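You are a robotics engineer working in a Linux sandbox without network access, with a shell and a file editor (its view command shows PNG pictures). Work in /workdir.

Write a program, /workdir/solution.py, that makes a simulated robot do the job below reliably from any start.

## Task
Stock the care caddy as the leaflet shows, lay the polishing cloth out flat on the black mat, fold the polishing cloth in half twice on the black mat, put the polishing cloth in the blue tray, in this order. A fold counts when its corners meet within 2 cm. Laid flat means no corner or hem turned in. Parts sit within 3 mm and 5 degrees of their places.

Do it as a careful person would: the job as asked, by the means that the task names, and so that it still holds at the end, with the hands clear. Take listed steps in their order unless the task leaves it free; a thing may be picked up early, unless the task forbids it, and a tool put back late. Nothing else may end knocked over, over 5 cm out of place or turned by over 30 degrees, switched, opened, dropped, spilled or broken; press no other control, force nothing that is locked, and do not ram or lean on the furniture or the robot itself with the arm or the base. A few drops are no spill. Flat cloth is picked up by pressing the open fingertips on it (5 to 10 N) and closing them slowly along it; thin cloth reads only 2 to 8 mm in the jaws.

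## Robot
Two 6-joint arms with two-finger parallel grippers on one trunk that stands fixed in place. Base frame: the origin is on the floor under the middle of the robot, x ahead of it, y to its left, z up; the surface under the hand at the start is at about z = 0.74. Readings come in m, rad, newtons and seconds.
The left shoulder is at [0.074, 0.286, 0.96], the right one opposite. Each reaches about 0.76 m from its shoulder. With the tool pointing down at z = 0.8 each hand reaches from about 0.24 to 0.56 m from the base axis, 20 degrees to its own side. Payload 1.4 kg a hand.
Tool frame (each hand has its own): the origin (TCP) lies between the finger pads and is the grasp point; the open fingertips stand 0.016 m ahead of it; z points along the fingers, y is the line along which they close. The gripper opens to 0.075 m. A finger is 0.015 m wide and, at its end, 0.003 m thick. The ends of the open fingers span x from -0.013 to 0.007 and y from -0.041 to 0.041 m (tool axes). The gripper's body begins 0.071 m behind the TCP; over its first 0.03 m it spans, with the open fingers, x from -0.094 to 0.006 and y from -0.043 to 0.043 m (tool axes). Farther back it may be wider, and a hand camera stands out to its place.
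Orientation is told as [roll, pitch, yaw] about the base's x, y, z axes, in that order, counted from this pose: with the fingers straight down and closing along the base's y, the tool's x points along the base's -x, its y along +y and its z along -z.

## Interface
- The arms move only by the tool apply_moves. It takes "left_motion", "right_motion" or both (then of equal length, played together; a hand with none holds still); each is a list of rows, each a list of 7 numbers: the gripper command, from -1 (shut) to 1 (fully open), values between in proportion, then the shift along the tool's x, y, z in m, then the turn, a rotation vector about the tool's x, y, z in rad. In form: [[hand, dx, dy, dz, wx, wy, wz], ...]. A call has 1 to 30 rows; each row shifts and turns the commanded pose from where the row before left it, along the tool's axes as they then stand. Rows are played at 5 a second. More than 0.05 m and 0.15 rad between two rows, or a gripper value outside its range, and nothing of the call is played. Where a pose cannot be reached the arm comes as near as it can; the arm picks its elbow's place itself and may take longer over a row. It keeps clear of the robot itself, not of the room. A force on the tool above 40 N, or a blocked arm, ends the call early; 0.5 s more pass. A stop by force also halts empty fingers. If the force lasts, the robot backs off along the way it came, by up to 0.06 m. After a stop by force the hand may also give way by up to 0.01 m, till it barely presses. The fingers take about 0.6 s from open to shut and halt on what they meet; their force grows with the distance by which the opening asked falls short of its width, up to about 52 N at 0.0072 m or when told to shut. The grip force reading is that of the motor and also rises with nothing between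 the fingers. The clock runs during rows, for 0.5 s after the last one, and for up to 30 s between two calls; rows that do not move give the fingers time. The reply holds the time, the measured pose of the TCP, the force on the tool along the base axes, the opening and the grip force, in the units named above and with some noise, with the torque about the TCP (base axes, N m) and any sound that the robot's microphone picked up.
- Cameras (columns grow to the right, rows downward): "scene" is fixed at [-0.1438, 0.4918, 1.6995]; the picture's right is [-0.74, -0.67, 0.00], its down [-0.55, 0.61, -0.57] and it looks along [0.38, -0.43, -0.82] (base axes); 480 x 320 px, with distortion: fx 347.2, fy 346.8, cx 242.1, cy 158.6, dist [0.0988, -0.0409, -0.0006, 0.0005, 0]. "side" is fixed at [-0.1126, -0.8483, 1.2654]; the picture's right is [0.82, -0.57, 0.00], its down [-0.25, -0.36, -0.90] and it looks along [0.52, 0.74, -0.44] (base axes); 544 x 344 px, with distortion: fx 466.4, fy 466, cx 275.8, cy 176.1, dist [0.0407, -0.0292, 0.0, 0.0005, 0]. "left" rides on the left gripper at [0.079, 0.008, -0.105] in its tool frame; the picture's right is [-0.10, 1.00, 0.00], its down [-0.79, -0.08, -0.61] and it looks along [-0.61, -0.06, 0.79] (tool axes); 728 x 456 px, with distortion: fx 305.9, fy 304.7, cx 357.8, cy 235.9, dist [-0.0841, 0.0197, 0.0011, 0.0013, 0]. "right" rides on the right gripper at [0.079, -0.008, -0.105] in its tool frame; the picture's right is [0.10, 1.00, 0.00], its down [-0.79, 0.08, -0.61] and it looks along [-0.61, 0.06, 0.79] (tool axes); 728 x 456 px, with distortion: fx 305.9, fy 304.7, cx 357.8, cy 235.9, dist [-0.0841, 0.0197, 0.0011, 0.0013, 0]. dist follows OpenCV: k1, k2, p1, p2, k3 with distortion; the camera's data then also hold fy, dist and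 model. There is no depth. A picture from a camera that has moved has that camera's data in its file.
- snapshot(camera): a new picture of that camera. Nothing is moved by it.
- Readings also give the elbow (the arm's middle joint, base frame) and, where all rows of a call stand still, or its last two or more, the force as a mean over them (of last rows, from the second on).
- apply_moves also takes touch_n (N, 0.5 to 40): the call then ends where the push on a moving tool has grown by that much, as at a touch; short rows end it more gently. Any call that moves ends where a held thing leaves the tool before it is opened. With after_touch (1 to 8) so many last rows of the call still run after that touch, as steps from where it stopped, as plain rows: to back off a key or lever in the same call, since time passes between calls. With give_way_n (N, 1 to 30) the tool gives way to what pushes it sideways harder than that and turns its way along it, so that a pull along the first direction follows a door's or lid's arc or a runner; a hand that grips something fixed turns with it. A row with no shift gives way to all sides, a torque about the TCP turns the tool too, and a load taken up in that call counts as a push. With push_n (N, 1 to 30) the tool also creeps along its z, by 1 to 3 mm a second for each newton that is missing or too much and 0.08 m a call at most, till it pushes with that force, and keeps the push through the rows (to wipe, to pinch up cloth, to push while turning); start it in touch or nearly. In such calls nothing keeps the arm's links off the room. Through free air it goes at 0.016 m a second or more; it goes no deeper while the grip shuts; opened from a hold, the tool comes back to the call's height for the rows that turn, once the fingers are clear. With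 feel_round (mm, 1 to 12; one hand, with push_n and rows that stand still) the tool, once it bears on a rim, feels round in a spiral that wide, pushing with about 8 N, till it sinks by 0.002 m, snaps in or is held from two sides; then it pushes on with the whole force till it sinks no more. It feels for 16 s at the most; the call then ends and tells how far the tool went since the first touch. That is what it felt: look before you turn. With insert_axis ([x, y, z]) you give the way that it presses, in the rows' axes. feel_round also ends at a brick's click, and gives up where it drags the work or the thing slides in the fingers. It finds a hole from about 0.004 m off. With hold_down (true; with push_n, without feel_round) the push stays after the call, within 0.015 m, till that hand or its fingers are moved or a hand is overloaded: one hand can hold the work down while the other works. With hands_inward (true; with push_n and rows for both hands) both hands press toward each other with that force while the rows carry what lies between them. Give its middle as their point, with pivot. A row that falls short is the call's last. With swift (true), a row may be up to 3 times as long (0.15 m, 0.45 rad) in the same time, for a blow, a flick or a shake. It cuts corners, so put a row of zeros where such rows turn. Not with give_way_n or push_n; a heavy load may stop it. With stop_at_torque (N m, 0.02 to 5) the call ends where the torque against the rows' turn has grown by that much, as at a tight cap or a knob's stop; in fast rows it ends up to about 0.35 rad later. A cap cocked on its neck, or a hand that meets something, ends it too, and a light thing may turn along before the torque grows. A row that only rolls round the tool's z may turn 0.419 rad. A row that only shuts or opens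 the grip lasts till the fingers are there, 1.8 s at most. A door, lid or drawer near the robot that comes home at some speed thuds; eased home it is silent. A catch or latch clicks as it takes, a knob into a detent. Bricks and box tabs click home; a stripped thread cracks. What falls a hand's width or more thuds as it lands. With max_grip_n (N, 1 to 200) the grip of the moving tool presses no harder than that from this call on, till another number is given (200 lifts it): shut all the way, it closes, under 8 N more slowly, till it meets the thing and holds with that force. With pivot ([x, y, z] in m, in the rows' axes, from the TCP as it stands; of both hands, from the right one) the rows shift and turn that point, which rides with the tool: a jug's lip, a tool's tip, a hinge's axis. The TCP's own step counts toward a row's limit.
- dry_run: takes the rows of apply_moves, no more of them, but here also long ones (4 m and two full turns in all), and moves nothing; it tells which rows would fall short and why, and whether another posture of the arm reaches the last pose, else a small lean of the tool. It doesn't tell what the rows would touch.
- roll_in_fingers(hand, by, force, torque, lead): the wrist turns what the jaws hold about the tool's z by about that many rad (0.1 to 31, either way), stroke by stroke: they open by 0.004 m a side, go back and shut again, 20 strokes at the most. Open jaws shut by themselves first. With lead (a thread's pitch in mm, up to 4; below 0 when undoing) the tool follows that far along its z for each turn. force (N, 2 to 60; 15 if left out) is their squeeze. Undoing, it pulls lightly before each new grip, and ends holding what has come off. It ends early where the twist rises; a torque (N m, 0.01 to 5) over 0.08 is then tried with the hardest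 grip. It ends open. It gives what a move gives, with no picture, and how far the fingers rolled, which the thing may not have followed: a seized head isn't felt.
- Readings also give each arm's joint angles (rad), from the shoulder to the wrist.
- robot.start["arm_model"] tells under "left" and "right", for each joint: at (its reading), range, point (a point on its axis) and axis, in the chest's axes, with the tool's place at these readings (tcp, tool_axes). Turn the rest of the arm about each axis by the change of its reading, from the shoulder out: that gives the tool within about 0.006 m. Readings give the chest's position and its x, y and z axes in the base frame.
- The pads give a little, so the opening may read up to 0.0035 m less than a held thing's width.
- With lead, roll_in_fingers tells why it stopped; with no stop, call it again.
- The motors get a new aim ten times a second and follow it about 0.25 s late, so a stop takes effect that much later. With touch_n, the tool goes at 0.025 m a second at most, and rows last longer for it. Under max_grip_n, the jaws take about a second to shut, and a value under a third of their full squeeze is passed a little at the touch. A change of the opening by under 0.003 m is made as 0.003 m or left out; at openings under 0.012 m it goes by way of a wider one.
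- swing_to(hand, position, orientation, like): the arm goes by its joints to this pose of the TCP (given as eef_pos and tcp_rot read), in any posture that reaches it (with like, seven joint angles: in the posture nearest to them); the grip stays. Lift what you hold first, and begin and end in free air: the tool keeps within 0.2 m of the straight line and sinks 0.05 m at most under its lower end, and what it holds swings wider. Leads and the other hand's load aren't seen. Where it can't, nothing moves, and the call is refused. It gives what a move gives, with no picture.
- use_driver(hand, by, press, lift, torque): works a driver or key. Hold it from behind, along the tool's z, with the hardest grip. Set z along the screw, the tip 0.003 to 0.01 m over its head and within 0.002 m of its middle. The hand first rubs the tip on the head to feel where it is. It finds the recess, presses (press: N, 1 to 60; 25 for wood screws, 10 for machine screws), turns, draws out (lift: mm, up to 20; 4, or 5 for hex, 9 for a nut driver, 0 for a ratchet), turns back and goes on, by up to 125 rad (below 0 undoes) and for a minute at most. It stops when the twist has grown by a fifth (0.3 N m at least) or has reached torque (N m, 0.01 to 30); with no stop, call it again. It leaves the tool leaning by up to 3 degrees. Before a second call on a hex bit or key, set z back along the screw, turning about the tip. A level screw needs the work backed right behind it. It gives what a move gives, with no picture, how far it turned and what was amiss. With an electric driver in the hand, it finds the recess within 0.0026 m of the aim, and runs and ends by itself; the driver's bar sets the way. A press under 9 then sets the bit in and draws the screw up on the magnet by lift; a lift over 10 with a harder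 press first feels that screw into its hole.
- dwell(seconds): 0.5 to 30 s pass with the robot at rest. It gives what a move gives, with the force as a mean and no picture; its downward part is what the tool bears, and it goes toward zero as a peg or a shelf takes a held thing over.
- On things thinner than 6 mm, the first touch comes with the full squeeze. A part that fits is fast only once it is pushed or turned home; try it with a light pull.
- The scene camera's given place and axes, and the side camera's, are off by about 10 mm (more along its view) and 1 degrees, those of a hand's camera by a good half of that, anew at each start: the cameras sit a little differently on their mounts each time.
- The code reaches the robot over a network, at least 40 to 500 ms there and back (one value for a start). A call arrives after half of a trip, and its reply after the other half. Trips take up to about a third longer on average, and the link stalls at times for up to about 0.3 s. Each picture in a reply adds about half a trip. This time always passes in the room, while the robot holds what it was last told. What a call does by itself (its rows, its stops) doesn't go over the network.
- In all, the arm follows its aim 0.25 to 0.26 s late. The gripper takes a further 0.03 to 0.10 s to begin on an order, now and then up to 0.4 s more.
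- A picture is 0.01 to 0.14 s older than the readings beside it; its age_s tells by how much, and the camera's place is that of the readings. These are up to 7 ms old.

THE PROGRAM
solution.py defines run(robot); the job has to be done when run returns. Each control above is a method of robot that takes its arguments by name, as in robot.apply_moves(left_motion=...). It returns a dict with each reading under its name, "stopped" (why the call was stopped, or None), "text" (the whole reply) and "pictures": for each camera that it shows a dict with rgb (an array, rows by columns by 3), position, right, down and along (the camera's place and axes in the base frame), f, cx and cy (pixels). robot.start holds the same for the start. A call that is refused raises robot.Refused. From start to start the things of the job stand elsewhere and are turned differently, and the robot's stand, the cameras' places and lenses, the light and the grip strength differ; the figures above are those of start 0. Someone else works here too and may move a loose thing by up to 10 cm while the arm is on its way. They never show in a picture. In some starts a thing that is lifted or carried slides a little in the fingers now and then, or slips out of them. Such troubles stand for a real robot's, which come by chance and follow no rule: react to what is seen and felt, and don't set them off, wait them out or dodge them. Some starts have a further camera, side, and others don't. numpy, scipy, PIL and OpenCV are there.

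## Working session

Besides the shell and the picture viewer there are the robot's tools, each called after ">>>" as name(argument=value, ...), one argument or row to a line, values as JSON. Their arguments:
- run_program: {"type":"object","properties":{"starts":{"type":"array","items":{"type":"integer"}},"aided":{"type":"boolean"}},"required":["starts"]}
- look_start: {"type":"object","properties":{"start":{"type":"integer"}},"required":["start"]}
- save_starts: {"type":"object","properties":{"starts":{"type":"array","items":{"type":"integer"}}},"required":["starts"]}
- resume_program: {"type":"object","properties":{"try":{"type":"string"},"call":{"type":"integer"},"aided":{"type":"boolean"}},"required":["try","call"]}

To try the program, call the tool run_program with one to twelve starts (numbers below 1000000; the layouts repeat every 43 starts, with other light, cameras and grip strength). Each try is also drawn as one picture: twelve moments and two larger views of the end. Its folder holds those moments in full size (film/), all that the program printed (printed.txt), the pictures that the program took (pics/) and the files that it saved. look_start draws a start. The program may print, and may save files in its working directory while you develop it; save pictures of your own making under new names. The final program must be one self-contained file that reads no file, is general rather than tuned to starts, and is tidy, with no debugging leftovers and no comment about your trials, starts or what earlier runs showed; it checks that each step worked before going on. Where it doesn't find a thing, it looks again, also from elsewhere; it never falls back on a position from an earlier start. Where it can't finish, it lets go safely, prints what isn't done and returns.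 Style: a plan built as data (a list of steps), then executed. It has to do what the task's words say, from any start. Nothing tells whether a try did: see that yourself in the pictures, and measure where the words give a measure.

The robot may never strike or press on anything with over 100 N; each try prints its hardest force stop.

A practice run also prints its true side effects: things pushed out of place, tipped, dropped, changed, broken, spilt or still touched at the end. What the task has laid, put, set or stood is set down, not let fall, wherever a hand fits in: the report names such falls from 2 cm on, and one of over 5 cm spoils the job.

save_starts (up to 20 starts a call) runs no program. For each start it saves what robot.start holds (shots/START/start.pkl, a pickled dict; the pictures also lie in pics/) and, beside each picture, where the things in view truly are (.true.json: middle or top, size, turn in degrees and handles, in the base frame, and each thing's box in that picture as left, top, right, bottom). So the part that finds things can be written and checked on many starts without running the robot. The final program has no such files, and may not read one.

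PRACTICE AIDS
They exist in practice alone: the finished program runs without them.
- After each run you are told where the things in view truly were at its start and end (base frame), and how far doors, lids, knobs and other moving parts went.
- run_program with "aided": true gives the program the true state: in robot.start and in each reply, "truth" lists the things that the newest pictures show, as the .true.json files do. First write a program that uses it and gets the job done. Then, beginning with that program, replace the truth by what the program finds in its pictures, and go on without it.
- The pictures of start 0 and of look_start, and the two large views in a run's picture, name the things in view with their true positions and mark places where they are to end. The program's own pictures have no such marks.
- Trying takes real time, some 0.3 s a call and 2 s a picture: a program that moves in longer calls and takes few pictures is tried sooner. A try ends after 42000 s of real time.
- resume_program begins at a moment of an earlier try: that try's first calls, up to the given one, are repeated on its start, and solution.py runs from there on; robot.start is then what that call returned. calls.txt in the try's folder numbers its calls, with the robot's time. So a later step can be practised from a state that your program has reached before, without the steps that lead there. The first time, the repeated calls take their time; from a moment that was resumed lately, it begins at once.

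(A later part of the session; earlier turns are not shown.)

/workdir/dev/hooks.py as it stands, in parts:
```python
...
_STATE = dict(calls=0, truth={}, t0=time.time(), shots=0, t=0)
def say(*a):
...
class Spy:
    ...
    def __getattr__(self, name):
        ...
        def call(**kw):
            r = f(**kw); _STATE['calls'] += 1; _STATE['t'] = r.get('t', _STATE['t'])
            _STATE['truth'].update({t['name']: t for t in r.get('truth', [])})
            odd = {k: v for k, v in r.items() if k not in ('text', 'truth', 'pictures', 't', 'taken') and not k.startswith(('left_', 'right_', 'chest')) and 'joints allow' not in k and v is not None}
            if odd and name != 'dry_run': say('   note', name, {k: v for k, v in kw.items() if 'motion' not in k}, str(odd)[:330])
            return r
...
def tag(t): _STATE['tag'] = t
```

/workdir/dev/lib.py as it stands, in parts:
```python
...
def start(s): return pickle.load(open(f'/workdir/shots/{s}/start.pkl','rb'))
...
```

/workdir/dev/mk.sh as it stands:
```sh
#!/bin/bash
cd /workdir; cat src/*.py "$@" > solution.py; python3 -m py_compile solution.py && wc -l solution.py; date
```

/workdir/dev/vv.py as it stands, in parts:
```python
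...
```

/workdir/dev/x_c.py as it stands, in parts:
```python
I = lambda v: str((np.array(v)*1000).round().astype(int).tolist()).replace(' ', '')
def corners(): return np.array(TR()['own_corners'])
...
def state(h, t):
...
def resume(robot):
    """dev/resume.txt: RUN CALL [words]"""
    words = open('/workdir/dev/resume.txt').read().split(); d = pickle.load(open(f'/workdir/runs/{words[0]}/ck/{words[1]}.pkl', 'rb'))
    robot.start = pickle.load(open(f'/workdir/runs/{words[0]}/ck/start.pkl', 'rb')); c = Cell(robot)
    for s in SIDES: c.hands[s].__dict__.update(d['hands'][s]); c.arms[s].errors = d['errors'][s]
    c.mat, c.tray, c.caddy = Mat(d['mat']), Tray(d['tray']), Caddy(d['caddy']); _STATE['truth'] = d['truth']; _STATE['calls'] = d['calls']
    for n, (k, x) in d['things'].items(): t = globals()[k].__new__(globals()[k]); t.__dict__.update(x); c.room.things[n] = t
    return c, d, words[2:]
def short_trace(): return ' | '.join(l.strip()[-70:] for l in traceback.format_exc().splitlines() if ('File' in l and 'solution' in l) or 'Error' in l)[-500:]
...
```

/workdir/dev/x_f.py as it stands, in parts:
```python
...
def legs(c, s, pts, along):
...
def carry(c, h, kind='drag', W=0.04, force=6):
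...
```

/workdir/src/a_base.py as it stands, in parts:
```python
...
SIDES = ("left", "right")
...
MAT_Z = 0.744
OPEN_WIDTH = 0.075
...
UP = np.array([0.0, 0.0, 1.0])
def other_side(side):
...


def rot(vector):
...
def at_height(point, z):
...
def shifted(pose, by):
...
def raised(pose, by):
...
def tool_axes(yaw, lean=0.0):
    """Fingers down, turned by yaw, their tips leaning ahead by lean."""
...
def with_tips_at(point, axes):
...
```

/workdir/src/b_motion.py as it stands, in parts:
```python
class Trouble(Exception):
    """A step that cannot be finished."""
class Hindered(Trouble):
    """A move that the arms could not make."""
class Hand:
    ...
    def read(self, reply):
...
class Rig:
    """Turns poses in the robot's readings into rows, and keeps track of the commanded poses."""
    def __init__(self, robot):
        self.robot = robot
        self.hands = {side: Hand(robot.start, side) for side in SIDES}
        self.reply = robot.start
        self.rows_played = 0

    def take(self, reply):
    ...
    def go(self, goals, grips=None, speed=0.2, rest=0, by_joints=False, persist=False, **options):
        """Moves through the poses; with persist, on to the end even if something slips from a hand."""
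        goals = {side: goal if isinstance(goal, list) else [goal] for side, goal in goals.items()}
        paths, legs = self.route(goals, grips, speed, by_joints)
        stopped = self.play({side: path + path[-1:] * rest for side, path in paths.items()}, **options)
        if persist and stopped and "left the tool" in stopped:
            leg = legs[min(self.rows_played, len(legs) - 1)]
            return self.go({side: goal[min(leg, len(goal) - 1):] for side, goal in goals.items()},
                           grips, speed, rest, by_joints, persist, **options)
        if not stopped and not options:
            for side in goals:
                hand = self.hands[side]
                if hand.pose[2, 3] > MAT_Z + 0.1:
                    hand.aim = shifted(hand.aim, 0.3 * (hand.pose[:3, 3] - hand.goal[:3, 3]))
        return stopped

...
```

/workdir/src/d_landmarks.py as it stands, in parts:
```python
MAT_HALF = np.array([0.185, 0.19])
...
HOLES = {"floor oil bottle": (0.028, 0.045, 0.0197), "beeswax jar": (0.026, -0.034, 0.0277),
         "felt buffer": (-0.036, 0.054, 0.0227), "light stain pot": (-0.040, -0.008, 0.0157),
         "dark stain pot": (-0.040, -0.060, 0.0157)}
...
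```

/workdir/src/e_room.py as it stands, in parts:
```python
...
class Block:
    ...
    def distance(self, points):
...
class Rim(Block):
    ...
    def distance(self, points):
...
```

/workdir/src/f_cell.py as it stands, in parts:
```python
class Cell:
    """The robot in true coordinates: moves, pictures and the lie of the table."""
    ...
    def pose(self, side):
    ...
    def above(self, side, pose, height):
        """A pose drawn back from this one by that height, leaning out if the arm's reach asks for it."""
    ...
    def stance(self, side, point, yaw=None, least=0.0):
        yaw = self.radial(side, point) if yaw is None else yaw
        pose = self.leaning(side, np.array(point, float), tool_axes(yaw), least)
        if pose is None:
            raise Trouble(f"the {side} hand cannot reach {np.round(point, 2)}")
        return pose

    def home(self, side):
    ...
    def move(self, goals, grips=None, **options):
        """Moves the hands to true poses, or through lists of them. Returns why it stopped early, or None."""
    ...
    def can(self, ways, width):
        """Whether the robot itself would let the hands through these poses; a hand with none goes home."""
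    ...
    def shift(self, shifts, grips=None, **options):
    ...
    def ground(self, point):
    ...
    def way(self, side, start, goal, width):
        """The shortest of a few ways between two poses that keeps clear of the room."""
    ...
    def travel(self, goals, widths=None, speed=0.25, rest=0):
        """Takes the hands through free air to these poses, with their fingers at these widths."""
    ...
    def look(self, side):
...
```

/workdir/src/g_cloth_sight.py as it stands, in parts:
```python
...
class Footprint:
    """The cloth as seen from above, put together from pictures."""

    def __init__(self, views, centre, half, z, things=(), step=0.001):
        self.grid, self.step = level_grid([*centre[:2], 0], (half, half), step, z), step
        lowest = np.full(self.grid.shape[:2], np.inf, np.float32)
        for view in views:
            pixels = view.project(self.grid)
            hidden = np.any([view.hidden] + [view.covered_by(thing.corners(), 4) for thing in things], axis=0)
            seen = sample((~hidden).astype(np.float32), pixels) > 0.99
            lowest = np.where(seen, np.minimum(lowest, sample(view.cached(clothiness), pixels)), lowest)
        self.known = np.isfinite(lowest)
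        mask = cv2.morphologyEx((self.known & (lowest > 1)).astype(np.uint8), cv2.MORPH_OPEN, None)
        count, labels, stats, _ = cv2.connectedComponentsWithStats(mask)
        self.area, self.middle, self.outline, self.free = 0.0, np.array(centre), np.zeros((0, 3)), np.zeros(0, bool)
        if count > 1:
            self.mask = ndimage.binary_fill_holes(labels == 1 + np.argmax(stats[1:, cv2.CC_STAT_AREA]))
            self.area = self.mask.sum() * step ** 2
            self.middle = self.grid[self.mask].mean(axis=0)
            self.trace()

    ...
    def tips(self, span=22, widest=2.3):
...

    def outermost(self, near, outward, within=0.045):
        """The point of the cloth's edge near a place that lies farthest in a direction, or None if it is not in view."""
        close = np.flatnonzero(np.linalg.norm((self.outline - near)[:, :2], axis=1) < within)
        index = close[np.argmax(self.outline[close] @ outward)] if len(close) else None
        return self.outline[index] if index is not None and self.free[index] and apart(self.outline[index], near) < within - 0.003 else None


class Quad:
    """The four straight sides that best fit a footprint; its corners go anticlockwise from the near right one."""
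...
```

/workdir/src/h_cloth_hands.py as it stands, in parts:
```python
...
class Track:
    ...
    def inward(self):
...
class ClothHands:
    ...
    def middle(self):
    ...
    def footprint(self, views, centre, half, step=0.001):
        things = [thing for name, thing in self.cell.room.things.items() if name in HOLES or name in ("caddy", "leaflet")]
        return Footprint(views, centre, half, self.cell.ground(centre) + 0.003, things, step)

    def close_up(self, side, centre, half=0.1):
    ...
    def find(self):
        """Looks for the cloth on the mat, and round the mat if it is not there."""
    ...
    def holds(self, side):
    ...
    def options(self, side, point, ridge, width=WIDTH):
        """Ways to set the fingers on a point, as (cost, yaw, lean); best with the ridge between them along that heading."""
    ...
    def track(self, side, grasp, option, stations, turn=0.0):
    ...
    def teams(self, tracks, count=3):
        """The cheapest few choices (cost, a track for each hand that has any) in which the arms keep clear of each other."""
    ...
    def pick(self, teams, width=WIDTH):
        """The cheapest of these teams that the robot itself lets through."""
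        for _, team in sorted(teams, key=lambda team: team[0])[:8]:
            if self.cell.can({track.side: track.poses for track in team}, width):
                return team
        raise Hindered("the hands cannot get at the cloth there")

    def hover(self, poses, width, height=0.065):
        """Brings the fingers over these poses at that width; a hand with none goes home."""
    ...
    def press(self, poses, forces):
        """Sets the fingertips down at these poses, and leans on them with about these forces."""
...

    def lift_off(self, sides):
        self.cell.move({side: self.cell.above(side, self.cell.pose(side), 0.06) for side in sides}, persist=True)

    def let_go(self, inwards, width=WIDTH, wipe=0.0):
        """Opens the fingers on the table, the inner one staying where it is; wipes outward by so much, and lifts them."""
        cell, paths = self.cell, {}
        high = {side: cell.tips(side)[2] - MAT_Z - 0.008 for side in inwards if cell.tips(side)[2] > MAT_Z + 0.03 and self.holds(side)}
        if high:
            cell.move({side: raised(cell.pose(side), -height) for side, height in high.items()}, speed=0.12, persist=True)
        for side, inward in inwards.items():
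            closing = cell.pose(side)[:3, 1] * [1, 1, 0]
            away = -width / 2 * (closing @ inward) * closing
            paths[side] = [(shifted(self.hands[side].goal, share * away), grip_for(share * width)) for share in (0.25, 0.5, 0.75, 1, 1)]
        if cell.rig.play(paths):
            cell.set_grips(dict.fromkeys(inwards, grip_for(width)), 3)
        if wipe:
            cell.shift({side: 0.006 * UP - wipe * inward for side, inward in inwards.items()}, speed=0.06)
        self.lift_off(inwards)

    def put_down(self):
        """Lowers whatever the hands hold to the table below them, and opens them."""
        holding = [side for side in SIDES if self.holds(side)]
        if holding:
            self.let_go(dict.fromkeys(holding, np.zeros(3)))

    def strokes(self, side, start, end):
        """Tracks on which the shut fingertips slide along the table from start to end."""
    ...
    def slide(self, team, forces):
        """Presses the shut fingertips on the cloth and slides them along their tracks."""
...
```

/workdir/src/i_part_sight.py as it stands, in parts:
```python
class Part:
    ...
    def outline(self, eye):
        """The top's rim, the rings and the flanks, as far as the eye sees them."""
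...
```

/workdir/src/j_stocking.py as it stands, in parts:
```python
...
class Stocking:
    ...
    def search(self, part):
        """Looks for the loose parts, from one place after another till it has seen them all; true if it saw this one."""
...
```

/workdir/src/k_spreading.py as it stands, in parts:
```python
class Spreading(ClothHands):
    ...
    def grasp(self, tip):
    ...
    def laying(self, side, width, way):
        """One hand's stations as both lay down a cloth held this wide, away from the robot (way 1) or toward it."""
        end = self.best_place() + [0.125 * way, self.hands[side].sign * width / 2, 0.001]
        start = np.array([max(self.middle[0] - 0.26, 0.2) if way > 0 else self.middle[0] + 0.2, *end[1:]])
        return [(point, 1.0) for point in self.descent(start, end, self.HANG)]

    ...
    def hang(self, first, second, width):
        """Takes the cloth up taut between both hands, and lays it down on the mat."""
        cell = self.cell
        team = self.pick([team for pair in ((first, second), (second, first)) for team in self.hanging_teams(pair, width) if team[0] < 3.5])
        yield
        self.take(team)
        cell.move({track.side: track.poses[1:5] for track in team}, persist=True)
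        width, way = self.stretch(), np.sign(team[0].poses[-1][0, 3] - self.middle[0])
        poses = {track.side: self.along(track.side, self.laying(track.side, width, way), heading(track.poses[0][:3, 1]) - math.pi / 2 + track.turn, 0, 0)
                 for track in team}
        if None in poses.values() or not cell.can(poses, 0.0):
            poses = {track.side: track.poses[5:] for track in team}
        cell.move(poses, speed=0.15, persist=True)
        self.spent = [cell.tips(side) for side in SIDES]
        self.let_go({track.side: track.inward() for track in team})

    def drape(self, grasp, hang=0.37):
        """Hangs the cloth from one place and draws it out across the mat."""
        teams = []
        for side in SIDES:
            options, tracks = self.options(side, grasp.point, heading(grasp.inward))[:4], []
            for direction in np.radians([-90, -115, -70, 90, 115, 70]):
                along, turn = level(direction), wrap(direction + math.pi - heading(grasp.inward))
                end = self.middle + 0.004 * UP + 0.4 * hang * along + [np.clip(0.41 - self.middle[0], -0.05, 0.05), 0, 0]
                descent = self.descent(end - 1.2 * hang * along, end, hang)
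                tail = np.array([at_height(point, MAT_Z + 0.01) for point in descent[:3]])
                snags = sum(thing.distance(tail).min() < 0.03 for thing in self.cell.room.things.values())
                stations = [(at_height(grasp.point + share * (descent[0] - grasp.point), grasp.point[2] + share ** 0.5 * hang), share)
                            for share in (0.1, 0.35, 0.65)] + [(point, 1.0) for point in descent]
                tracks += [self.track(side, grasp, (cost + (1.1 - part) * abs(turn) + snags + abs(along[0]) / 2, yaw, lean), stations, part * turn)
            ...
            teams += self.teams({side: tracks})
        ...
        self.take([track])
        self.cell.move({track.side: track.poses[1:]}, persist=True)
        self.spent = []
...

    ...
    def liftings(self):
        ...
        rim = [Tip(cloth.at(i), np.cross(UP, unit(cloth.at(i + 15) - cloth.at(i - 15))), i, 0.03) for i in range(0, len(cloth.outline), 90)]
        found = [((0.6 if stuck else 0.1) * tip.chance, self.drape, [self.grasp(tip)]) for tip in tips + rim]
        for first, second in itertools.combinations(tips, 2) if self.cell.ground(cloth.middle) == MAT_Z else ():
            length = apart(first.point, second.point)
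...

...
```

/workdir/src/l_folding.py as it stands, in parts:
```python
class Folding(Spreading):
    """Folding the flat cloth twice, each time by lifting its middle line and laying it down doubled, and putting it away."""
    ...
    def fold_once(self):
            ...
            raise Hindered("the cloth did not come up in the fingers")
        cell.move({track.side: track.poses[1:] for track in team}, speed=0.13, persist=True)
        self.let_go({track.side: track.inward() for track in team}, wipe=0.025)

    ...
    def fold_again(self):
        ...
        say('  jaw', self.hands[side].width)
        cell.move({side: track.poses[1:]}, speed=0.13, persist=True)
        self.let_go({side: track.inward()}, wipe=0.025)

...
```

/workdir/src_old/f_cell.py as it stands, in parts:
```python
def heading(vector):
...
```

View /workdir/view/a.png

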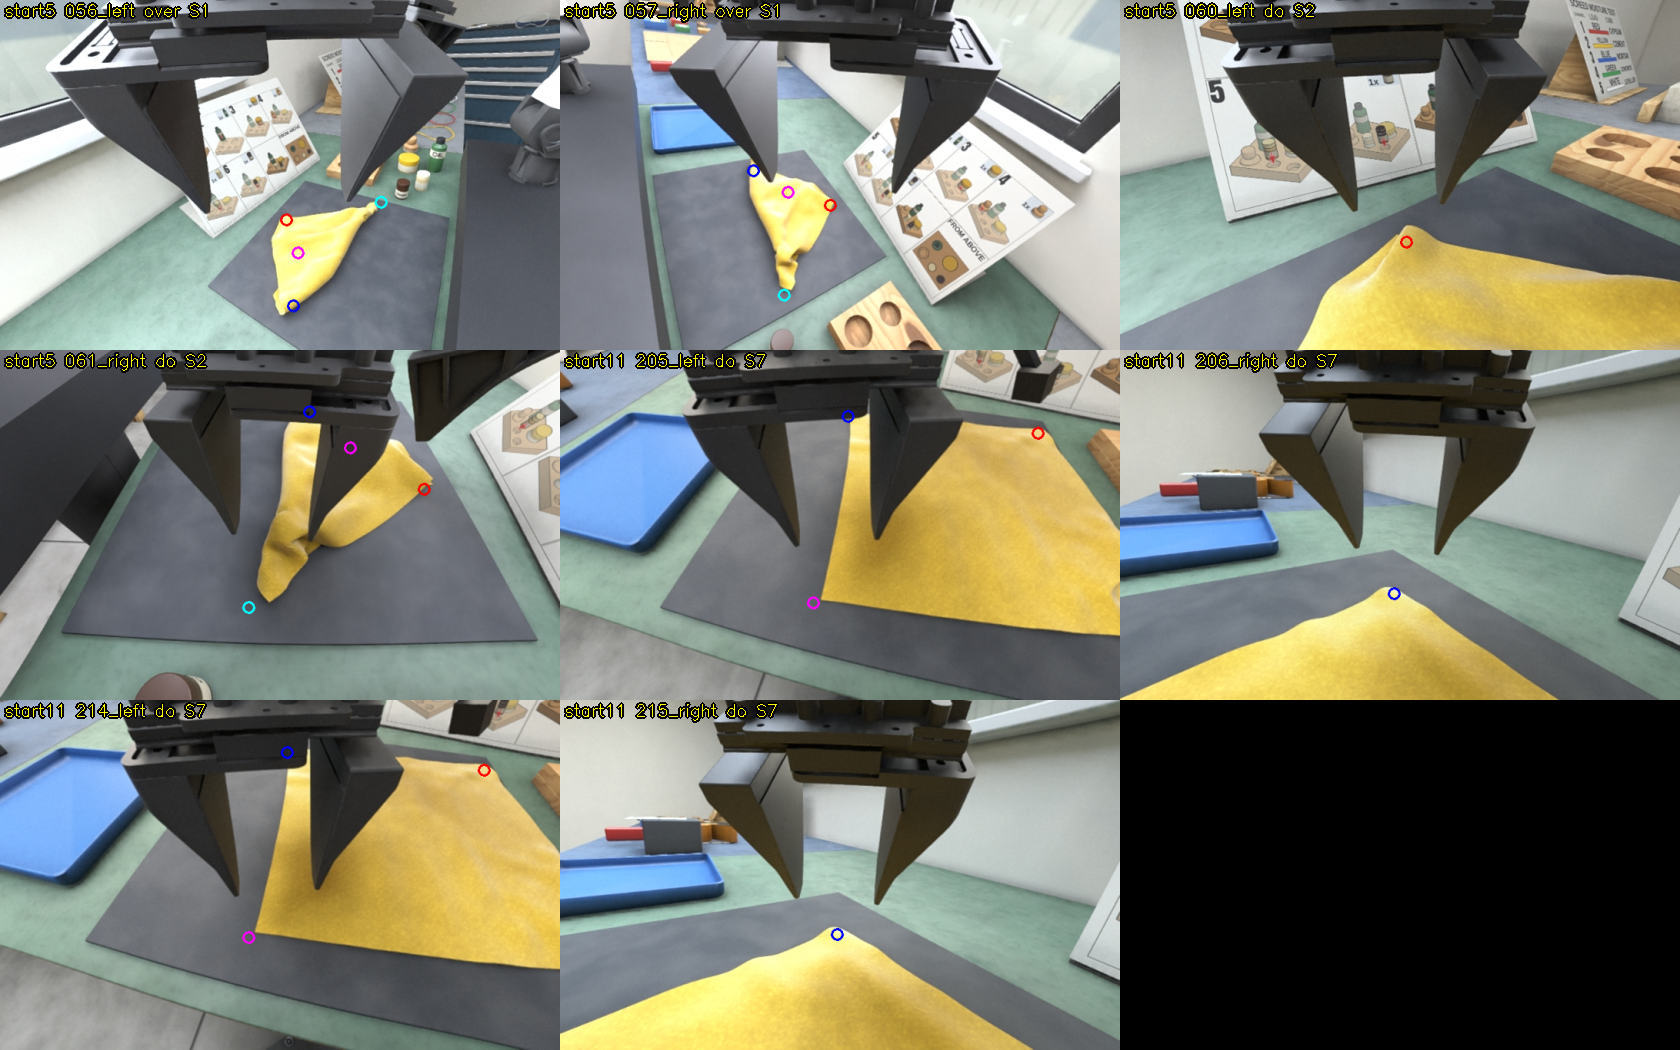

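```bash
cd /workdir && C=4 W=430 T=do ./py dev/vv.py 055_start2:20:60 055_start16:20:60 055_start13:20:95
```

```text
(no output)
```

View /workdir/view/a.png

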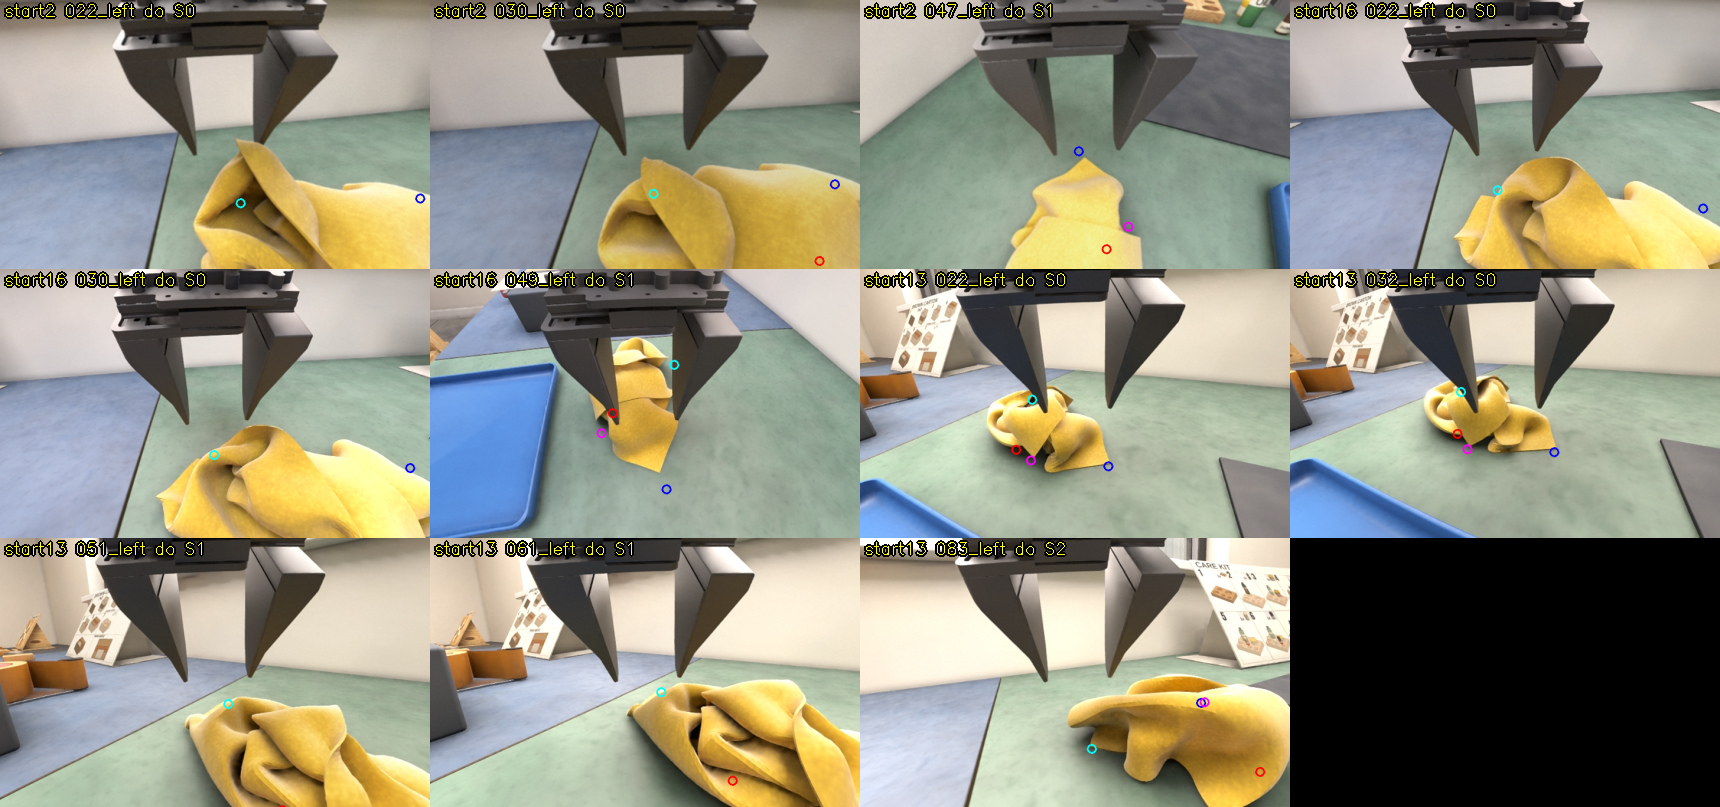

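```bash
cd /workdir && cp -r src bak_src_055 && python3 - <<'E'
import re
def sub(f,a,b):
    s=open(f).read(); assert s.count(a)==1,(f,a,s.count(a)); open(f,'w').write(s.replace(a,b))
f='src/b_motion.py'
sub(f,"        self.rows_played = 0\n","        self.rows_played = self.legs_left = 0\n")
sub(f,"""                row = re.search(r"row (\\d+)", reply["stopped"] or "")
""","""                row = re.search(r"row (\\d+)", reply["stopped"] or " ".join(reply[key] for key in reply if "out of reach" in key))
""")
sub(f,"""        if persist and stopped and "left the tool" in stopped:
            leg = legs[min(self.rows_played, len(legs) - 1)]
            return""","""        leg = legs[min(self.rows_played, len(legs) - 1)]
        self.legs_left = legs[-1] - leg if stopped else 0
        if persist and stopped and "left the tool" in stopped:
            return""")
f='src/f_cell.py'
sub(f,"""raise Trouble(f"the {side} hand cannot reach""","""raise Hindered(f"the {side} hand cannot reach""")
f='src/g_cloth_sight.py'
sub(f,"things=(), step=0.001):","things=(), step=0.001, walls=()):")
sub(f,"        self.known = np.isfinite(lowest)\n","        for wall in walls:\n            lowest[wall.distance(self.grid) < 0] = 0\n        self.known = np.isfinite(lowest)\n")
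f='src/h_cloth_hands.py'
sub(f,"""        things = [thing for name, thing in self.cell.room.things.items() if name in HOLES or name in ("caddy", "leaflet")]
        return Footprint(views, centre, half, self.cell.ground(centre) + 0.003, things, step)
""","""        things, walls = [[thing for name, thing in self.cell.room.things.items() if name in names] for names in ([*HOLES, "caddy"], ["leaflet"])]
        return Footprint(views, centre, half, self.cell.ground(centre) + 0.003, things, step, walls)
""")
sub(f,"""            if self.cell.can({track.side: track.poses for track in team}, width):
""","""            closer = {track.side: [0, -0.015 * self.hands[track.side].sign * (len(team) - 1), 0] for track in team}
            if self.cell.can({track.side: [shifted(track.poses[0], closer[track.side])] + track.poses for track in team}, width):
""")
sub(f,"""    def lift_off(self, sides):""","""    def carry(self, ways, speed=0.13):
        \"\"\"Takes the hands through these poses, and on past any that they cannot quite reach.\"\"\"
        while self.cell.move(ways, speed=speed, persist=True) and self.cell.rig.legs_left:
            ways = {side: way[-self.cell.rig.legs_left:] for side, way in ways.items()}

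    def lower(self, sides):
        \"\"\"Brings those of these hands that hold the cloth in the air over the mat, and down.\"\"\"
        cell, ways = self.cell, {}
        for side in sides:
            point = cell.tips(side)
            if self.holds(side) and point[2] > MAT_Z + 0.03:
                spot = np.clip(point, np.maximum(self.middle - 0.16, [0.3, -1, 0]), self.middle + 0.16)
                ways[side] = [cell.stance(side, at_height(spot, z), heading(cell.pose(side)[:3, 1]) - math.pi / 2) for z in (point[2], MAT_Z + 0.008)]
        if ways:
            self.carry(ways)

    def lift_off(self, sides):""")
sub(f,"""        high = {side: cell.tips(side)[2] - MAT_Z - 0.008 for side in inwards if cell.tips(side)[2] > MAT_Z + 0.03 and self.holds(side)}
        if high:
            cell.move({side: raised(cell.pose(side), -height) for side, height in high.items()}, speed=0.12, persist=True)
""","""        self.lower(inwards)
""")
sub(f,"Lowers whatever the hands hold to the table below them, and opens them.","Lowers whatever the hands hold to the mat, and opens them.")
f='src/k_spreading.py'
sub(f,"cell.move({track.side: track.poses[1:5] for track in team}, persist=True)","self.carry({track.side: track.poses[1:5] for track in team}, 0.2)")
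sub(f,"cell.move(poses, speed=0.15, persist=True)","self.carry(poses, 0.15)")
sub(f,"self.cell.move({track.side: track.poses[1:]}, persist=True)","self.carry({track.side: track.poses[1:]}, 0.2)")
sub(f,"max(self.middle[0] - 0.26, 0.2)","max(self.middle[0] - 0.26, 0.215)")
sub(f,"""        found = [((0.6 if stuck else 0.1) * tip.chance, self.drape, [self.grasp(tip)]) for tip in tips + rim]
""","""        heaped = self.cell.ground(cloth.middle) < MAT_Z
        found = [((0.6 if stuck else 0.1) * tip.chance * (0.1 if heaped and tip.inward[0] < -0.1 else 1), self.drape, [self.grasp(tip)])
                 for tip in tips + rim]
""")
sub(f,"for first, second in itertools.combinations(tips, 2) if self.cell.ground(cloth.middle) == MAT_Z else ():","for first, second in () if heaped else itertools.combinations(tips, 2):")
f='src/l_folding.py'
sub(f,"cell.move({track.side: track.poses[1:] for track in team}, speed=0.13, persist=True)","self.carry({track.side: track.poses[1:] for track in team})")
s=open(f).read(); s=s.replace("cell.move({side: track.poses[1:]}, speed=0.13, persist=True)","self.carry({side: track.poses[1:]})"); open(f,'w').write(s)
E
cat >> dev/hooks.py <<'E'
_CALLS = open('calls.log', 'w')
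_take = Rig.take
def _spy_take(self, reply):
    r = _take(self, reply); c = _STATE.get('cell')
    if c: print(_STATE['calls'], _STATE['t'], sys._getframe(2).f_code.co_name, *[f"{s[0]} tips {((c.tips(s) - MAT_Z*UP)*1000).round().astype(int).tolist()} aim {((h.aim - h.pose)[:3, 3]*1000).round().astype(int).tolist()} F {h.force.round(1).tolist()} w {h.width*1000:.1f} |".replace(', ', ',') for s, h in self.hands.items()], file=_CALLS, flush=True)
    return r
Rig.take = _spy_take
_cell = Cell.__init__
def _spy_cell(self, robot): _cell(self, robot); _STATE['cell'] = self
Cell.__init__ = _spy_cell
E
sed -i "s/and 'joints allow' not in k and v is not None}/and 'joints allow' not in k and k != 'stops so far' and v is not None}/" dev/hooks.py
python3 - <<'E'
s=open('/workdir/dev/x_c.py').read()
s=s.replace("""    words = open('/workdir/dev/resume.txt').read().split(); d =""","""    when = lambda w: float([l for l in open(f'/workdir/runs/{w[0]}/calls.txt') if l.split()[0] == w[1]][0].split()[1])
    words = min((l.split() for l in open('/workdir/dev/resume.txt') if l.strip()), key=lambda w: abs(when(w) - robot.start['t'])); d =""")
open('/workdir/dev/x_c.py','w').write(s)
E
head -3 runs/055_start8/calls.txt; ls runs/055_start8/ck runs/055_start0/ck runs/055_start5/ck runs/055_start1/ck
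```

```text
1 4.2 s apply_moves
2 4.3 s snapshot
3 4.4 s snapshot
runs/055_start0/ck:
118.pkl
145.pkl
175.pkl
189.pkl
19.pkl
217.pkl
245.pkl
265.pkl
282.pkl
35.pkl
66.pkl
94.pkl
start.pkl

runs/055_start1/ck:
105.pkl
135.pkl
157.pkl
183.pkl
19.pkl
206.pkl
34.pkl
54.pkl
84.pkl
start.pkl

runs/055_start5/ck:
109.pkl
140.pkl
159.pkl
190.pkl
203.pkl
21.pkl
223.pkl
39.pkl
57.pkl
77.pkl
start.pkl

runs/055_start8/ck:
103.pkl
131.pkl
162.pkl
176.pkl
19.pkl
208.pkl
238.pkl
266.pkl
285.pkl
302.pkl
37.pkl
57.pkl
81.pkl
start.pkl
```

```bash
cd /workdir && python3 - <<'E'
def sub(f,a,b):
    s=open(f).read(); assert s.count(a)==1,(f,a,s.count(a)); open(f,'w').write(s.replace(a,b))
sub('src/g_cloth_sight.py',"""    def outermost(self""","""    def corner(self, near, inward):
        \"\"\"Where the two hems that run toward a place would meet, or None if they are not both in view.\"\"\"
        offsets, meeting = self.outline[self.free] - near, np.array(near)
        hems = [rot(turn * UP) @ inward for turn in (math.pi / 4, -math.pi / 4)]
        for along, across in (hems, hems[::-1]):
            on_hem = (np.abs(offsets @ along - 0.065) < 0.03) & (np.abs(offsets @ across) < 0.03)
            if on_hem.sum() < 12:
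                return None
            meeting += np.median(offsets[on_hem] @ across) * across
        return meeting

    def outermost(self""")
E
cat > dev/x_e.py <<'E'
def peek(h, side, corner, inward, t, k, yaw=None):
    c = h.cell; yaw = heading(inward) if yaw is None else yaw
    opts = h.options(side, at_height(corner, MAT_Z), yaw); _, yaw, lean = opts[0]
    c.travel({side: c.above(side, with_tips_at(at_height(corner, MAT_Z), tool_axes(yaw, lean)), 0.07)}, {side: OPEN_WIDTH}, rest=1)
    tag('x ' + t); f = h.close_up(side, corner, 0.13); p = f.corner(corner, inward); q = corners()[k]
    if p is not None: say('PEEK', t, 'off', I(p-corner), 'miss', int(1000*np.min((f.outline-p)@inward)), 'true in/side/z', I([(q-p)@inward, (q-p)@np.cross(UP, inward), q[2]-MAT_Z]))
    else: say('PEEK', t, 'none', I(q))
    return corner if p is None else p
def setup(h, i):
    q = Quad(h.seen); k = int(np.argmin(np.linalg.norm(corners()-q.corners[i], axis=1)))
    return h.CORNER_HANDS[i], at_height(q.corners[i], MAT_Z), q.inwards[i], k
def wipe(h, i, offsets=(0, 0.006, -0.006), force=3.0, start=0.05):
    side, corner, inward, k = setup(h, i); O = other_side(side); c = h.cell; c.travel({O: c.home(O)})
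    corner = at_height(peek(h, side, corner, inward, 'before', k), MAT_Z)
    for off in offsets:
        p = corner + off*np.cross(UP, inward); anchor = corner + 0.3*inward
        team = h.pick(h.teams({side: h.strokes(side, p + start*inward, p - 0.01*inward), O: h.strokes(O, anchor, anchor)}), 0.0)
        say('team', [(t.side, round(math.degrees(heading(t.poses[0][:3, 1]) - heading(inward))) - 90, round(math.degrees(math.acos(-t.poses[0][2, 2])))) for t in team])
        h.hover({t.side: t.poses[0] for t in team}, 0.0, 0.04)
        h.press({t.side: t.poses[0] for t in team}, [force if t.side == side else 10.0 for t in team])
        for n in range(3):
            c.shift({side: -(start+0.01)/3*inward}, speed=0.06, rest=1); tag('x wiping'); c.look(side); say('  at', I(c.tips(side) - corner), c.hands[side].force, I(corners()[k] - corner))
        h.lift_off(SIDES)
        corner = at_height(peek(h, side, corner, inward, f'wiped {off}', k), MAT_Z)
def drag(h, side, a, b, force=5):
    team = h.pick(h.teams({side: h.strokes(side, at_height(a, MAT_Z), at_height(b, MAT_Z))}), 0.0)
    h.hover({side: team[0].poses[0]}, 0.0, 0.04); h.slide(team, force)
def edge(h, i):
    side, corner, inward, k = setup(h, i); O = other_side(side); c = h.cell; c.travel({O: c.home(O)}); out = np.array([0, c.hands[side].sign, 0])
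    corner = at_height(peek(h, side, corner, inward, 'before', k), MAT_Z); gap_ = MAT_HALF[1] - (corner - h.middle) @ out + 0.05
    a = corner + 0.075*inward; drag(h, side, a, a + gap_*out); corner = corner + gap_*out
    corner = at_height(peek(h, side, corner, inward, 'out', k), MAT_Z)
    a = corner + 0.11*inward; drag(h, side, a, a - gap_*out); corner = corner - gap_*out
    peek(h, side, corner, inward, 'back', k)
def run(robot):
    robot = Spy(robot); c, d, words = resume(robot); h = Folding(c)
    try:
        tag('over R'); h.find(); state(h, 'S'); eval(' '.join(words)); tag('over E'); h.find(); state(h, 'S')
    except Exception: say('ERROR', short_trace())
E
cat > dev/resume.txt <<'E'
055_start8 103 wipe(h, 1)
055_start5 140 wipe(h, 3)
055_start0 118 edge(h, 3)
E
dev/mk.sh dev/hooks.py dev/x_c.py dev/x_e.py
```

```text
2637 solution.py
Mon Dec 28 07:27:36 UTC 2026
```

>>> resume_program(
  try="055_start8",
  call=103,
  aided=true,
)

```text
start 8: the program ran to its end; ended at 230 s after 56 calls; force stops 0; side effects: none; picture: runs/056_start8/film.png
truly, at the start (base frame, m): floor oil bottle middle [0.314, -0.403, 0.79], turned -117.0 degrees; beeswax jar middle [0.422, -0.539, 0.76], turned 117.0 degrees; felt buffer middle [0.393, -0.356, 0.764], turned 5.0 degrees; light stain pot middle [0.314, -0.329, 0.763], turned 89.0 degrees; dark stain pot middle [0.355, -0.461, 0.763], turned -173.0 degrees; polishing cloth middle [0.61, 0.236, 0.764], its own corners [[0.577, 0.231, 0.741], [0.613, 0.154, 0.741], [0.541, 0.197, 0.779], [0.698, 0.308, 0.741]], 18% lying open; black mat top [0.453, -0.07, 0.744], turned -90.0 degrees; tray top [0.41, 0.253, 0.744], turned -87.0 degrees; care caddy middle [0.523, -0.395, 0.753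], turned -90.0 degrees; blue tray middle [0.41, 0.253, 0.75], turned -87.0 degrees
truly, at the end (base frame, m): floor oil bottle middle [0.314, -0.403, 0.79], turned -117.0 degrees; beeswax jar middle [0.422, -0.539, 0.76], turned 117.0 degrees; felt buffer middle [0.393, -0.356, 0.764], turned 5.0 degrees; light stain pot middle [0.314, -0.329, 0.763], turned 89.0 degrees; dark stain pot middle [0.355, -0.461, 0.763], turned -173.0 degrees; polishing cloth middle [0.448, -0.064, 0.746], its own corners [[0.325, -0.201, 0.761], [0.587, -0.196, 0.76], [0.581, 0.072, 0.745], [0.3, 0.074, 0.749]], 94% lying open; black mat top [0.453, -0.07, 0.744], turned -90.0 degrees; tray top [0.41, 0.253, 0.744], turned -87.0 degrees; blue tray middle [0.41, 0.253, 0.75], turned -87.0 degrees; care caddy middle [0.523, -0.395, 0.753], turned -90.0 degrees
```

>>> resume_program(
  try="055_start0",
  call=118,
  aided=true,
)

```text
start 0: the program ran to its end; ended at 241 s after 30 calls; force stops 0; side effects: none; picture: runs/057_start0/film.png
truly, at the start (base frame, m): floor oil bottle middle [0.245, -0.443, 0.79], turned -50.0 degrees; beeswax jar middle [0.261, -0.24, 0.76], turned -5.0 degrees; felt buffer middle [0.305, -0.36, 0.764], turned 150.0 degrees; light stain pot middle [0.306, -0.436, 0.763], turned -168.0 degrees; dark stain pot middle [0.224, -0.334, 0.763], turned -3.0 degrees; polishing cloth middle [0.533, 0.367, 0.763], its own corners [[0.502, 0.348, 0.741], [0.568, 0.28, 0.741], [0.49, 0.31, 0.763], [0.569, 0.472, 0.741]], 20% lying open; black mat top [0.353, 0.03, 0.744], turned -90.0 degrees; tray top [0.276, 0.393, 0.744], turned -92.0 degrees; care caddy middle [0.423, -0.295, 0.753], turned -90.0 degrees; leaflet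 middle [0.667, -0.212, 0.873], turned -90.0 degrees; blue tray middle [0.276, 0.393, 0.75], turned -92.0 degrees; yellow plug middle [0.33, -0.58, 0.747], turned -90.0 degrees
truly, at the end (base frame, m): floor oil bottle middle [0.245, -0.443, 0.79], turned -50.0 degrees; beeswax jar middle [0.261, -0.24, 0.76], turned -5.0 degrees; felt buffer middle [0.305, -0.36, 0.764], turned 150.0 degrees; light stain pot middle [0.306, -0.436, 0.763], turned -168.0 degrees; dark stain pot middle [0.224, -0.334, 0.763], turned -3.0 degrees; polishing cloth middle [0.369, 0.013, 0.748], its own corners [[0.469, 0.177, 0.745], [0.524, -0.1, 0.754], [0.247, -0.138, 0.753], [0.246, 0.113, 0.745]], 85% lying open; black mat top [0.353, 0.03, 0.744], turned -90.0 degrees; tray top [0.276, 0.393, 0.744], turned -92.0 degrees; blue tray middle [0.276, 0.393, 0.75], turned -92.0 degrees; care caddy middle [0.423, -0.295, 0.753], turned -90.0 degrees; yellow plug middle [0.33, -0.58, 0.747], turned -90.0 degrees; yellow lead middle [0.231, -0.61, 0.743]; yellow plug middle [0.33, -0.64, 0.747], turned -90.0 degrees; gypsum cube middle [0.423, -0.648, 0.775], turned -90.0 degrees; red plug middle [0.33, -0.724, 0.747], turned -90.0 degrees; cement cube middle [0.423, -0.726, 0.775], turned -90.0 degrees
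```

```bash
cd /workdir; ls -ld --time-style=full-iso runs/05[6-9]*/log.txt; for d in runs/05[6-9]*; do echo $d; cat $d/log.txt | cut -c1-220; done
```

```text
-rw-r--r-- 1 agent agent 1349 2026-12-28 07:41:46.617021409 +0000 runs/056_start8/log.txt
-rw-r--r-- 1 agent agent  458 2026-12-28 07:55:46.653052112 +0000 runs/057_start0/log.txt
runs/056_start8
[106 t169.3 r638] STATE S open 0.95 area 0.0778 sides [278,281,272,284] miss [9,14,4,-6] fill 0.952 yaw 1 off [-1,9] true [7,29,1,-3] z [16,11,1,11]
[109 t176.9 r647] PEEK before off [0,-2,0] miss 13 true in/side/z [31,-2,11]
[110 t176.9 r648] team [('left', -180, 0), ('right', -124, 16)]
[119 t187.9 r683]   at [-20,26,5] [-0.7  0.8  2.4] [-5,16,11]
[121 t189.3 r690]   at [-10,16,5] [-2.6  1.4  0.9] [4,6,12]
[123 t190.7 r698]   at [0,5,5] [-2.2  1.1  2.1] [11,-1,13]
[126 t194.9 r711] PEEK wiped 0 off [27,-23,0] miss 6 true in/side/z [26,-4,11]
[127 t194.9 r712] team [('left', -179, 0), ('right', -127, 16)]
[134 t203.6 r741]   at [-26,19,6] [-1.9  0.4  0.9] [-12,20,13]
[136 t204.9 r749]   at [-14,8,6] [-2.2  0.2  1. ] [-4,11,12]
[138 t206.3 r757]   at [0,-7,5] [-2.9 -0.4  0.5] [9,-1,4]
[141 t210.3 r767] PEEK wiped 0.006 off [1,0,0] miss -1 true in/side/z [11,-4,16]
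[142 t210.3 r767] team [('left', -179, 0), ('right', -126, 16)]
[149 t218.9 r792]   at [-19,29,6] [-2.5  0.  -0.3] [0,6,15]
[151 t220.3 r799]   at [-7,18,6] [-3.4 -0.6  0.8] [6,1,14]
[153 t221.7 r809]   at [8,3,6] [-2.3  0.5  0.1] [9,0,11]
[156 t225.8 r820] PEEK wiped -0.006 off [2,-1,0] miss -5 true in/side/z [10,-3,16]
[159 t230.1 r827] STATE S open 0.94 area 0.0771 sides [272,273,281,281] miss [4,6,-1,6] fill 0.927 yaw 1 off [23,-13] true [4,12,-3,1] z [17,16,1,5]
runs/057_start0
[121 t205.3 r731] STATE S open 0.96 area 0.0795 sides [278,285,280,289] miss [0,3,5,28] fill 0.965 yaw 5 off [-9,13] true [7,-5,-5,48] z [9,10,1,1]
[124 t211.9 r739] PEEK before off [-1,-6,0] miss 27 true in/side/z [45,15,1]
[135 t224.9 r772] PEEK out none [254,129,745]
[148 t240.5 r798] ERROR File "solution.py", line 2636, in run | File "solution.py", line 2632, in edge | File "solution.py", line 2602, in peek | File "solution.py", line 1119, in travel
```

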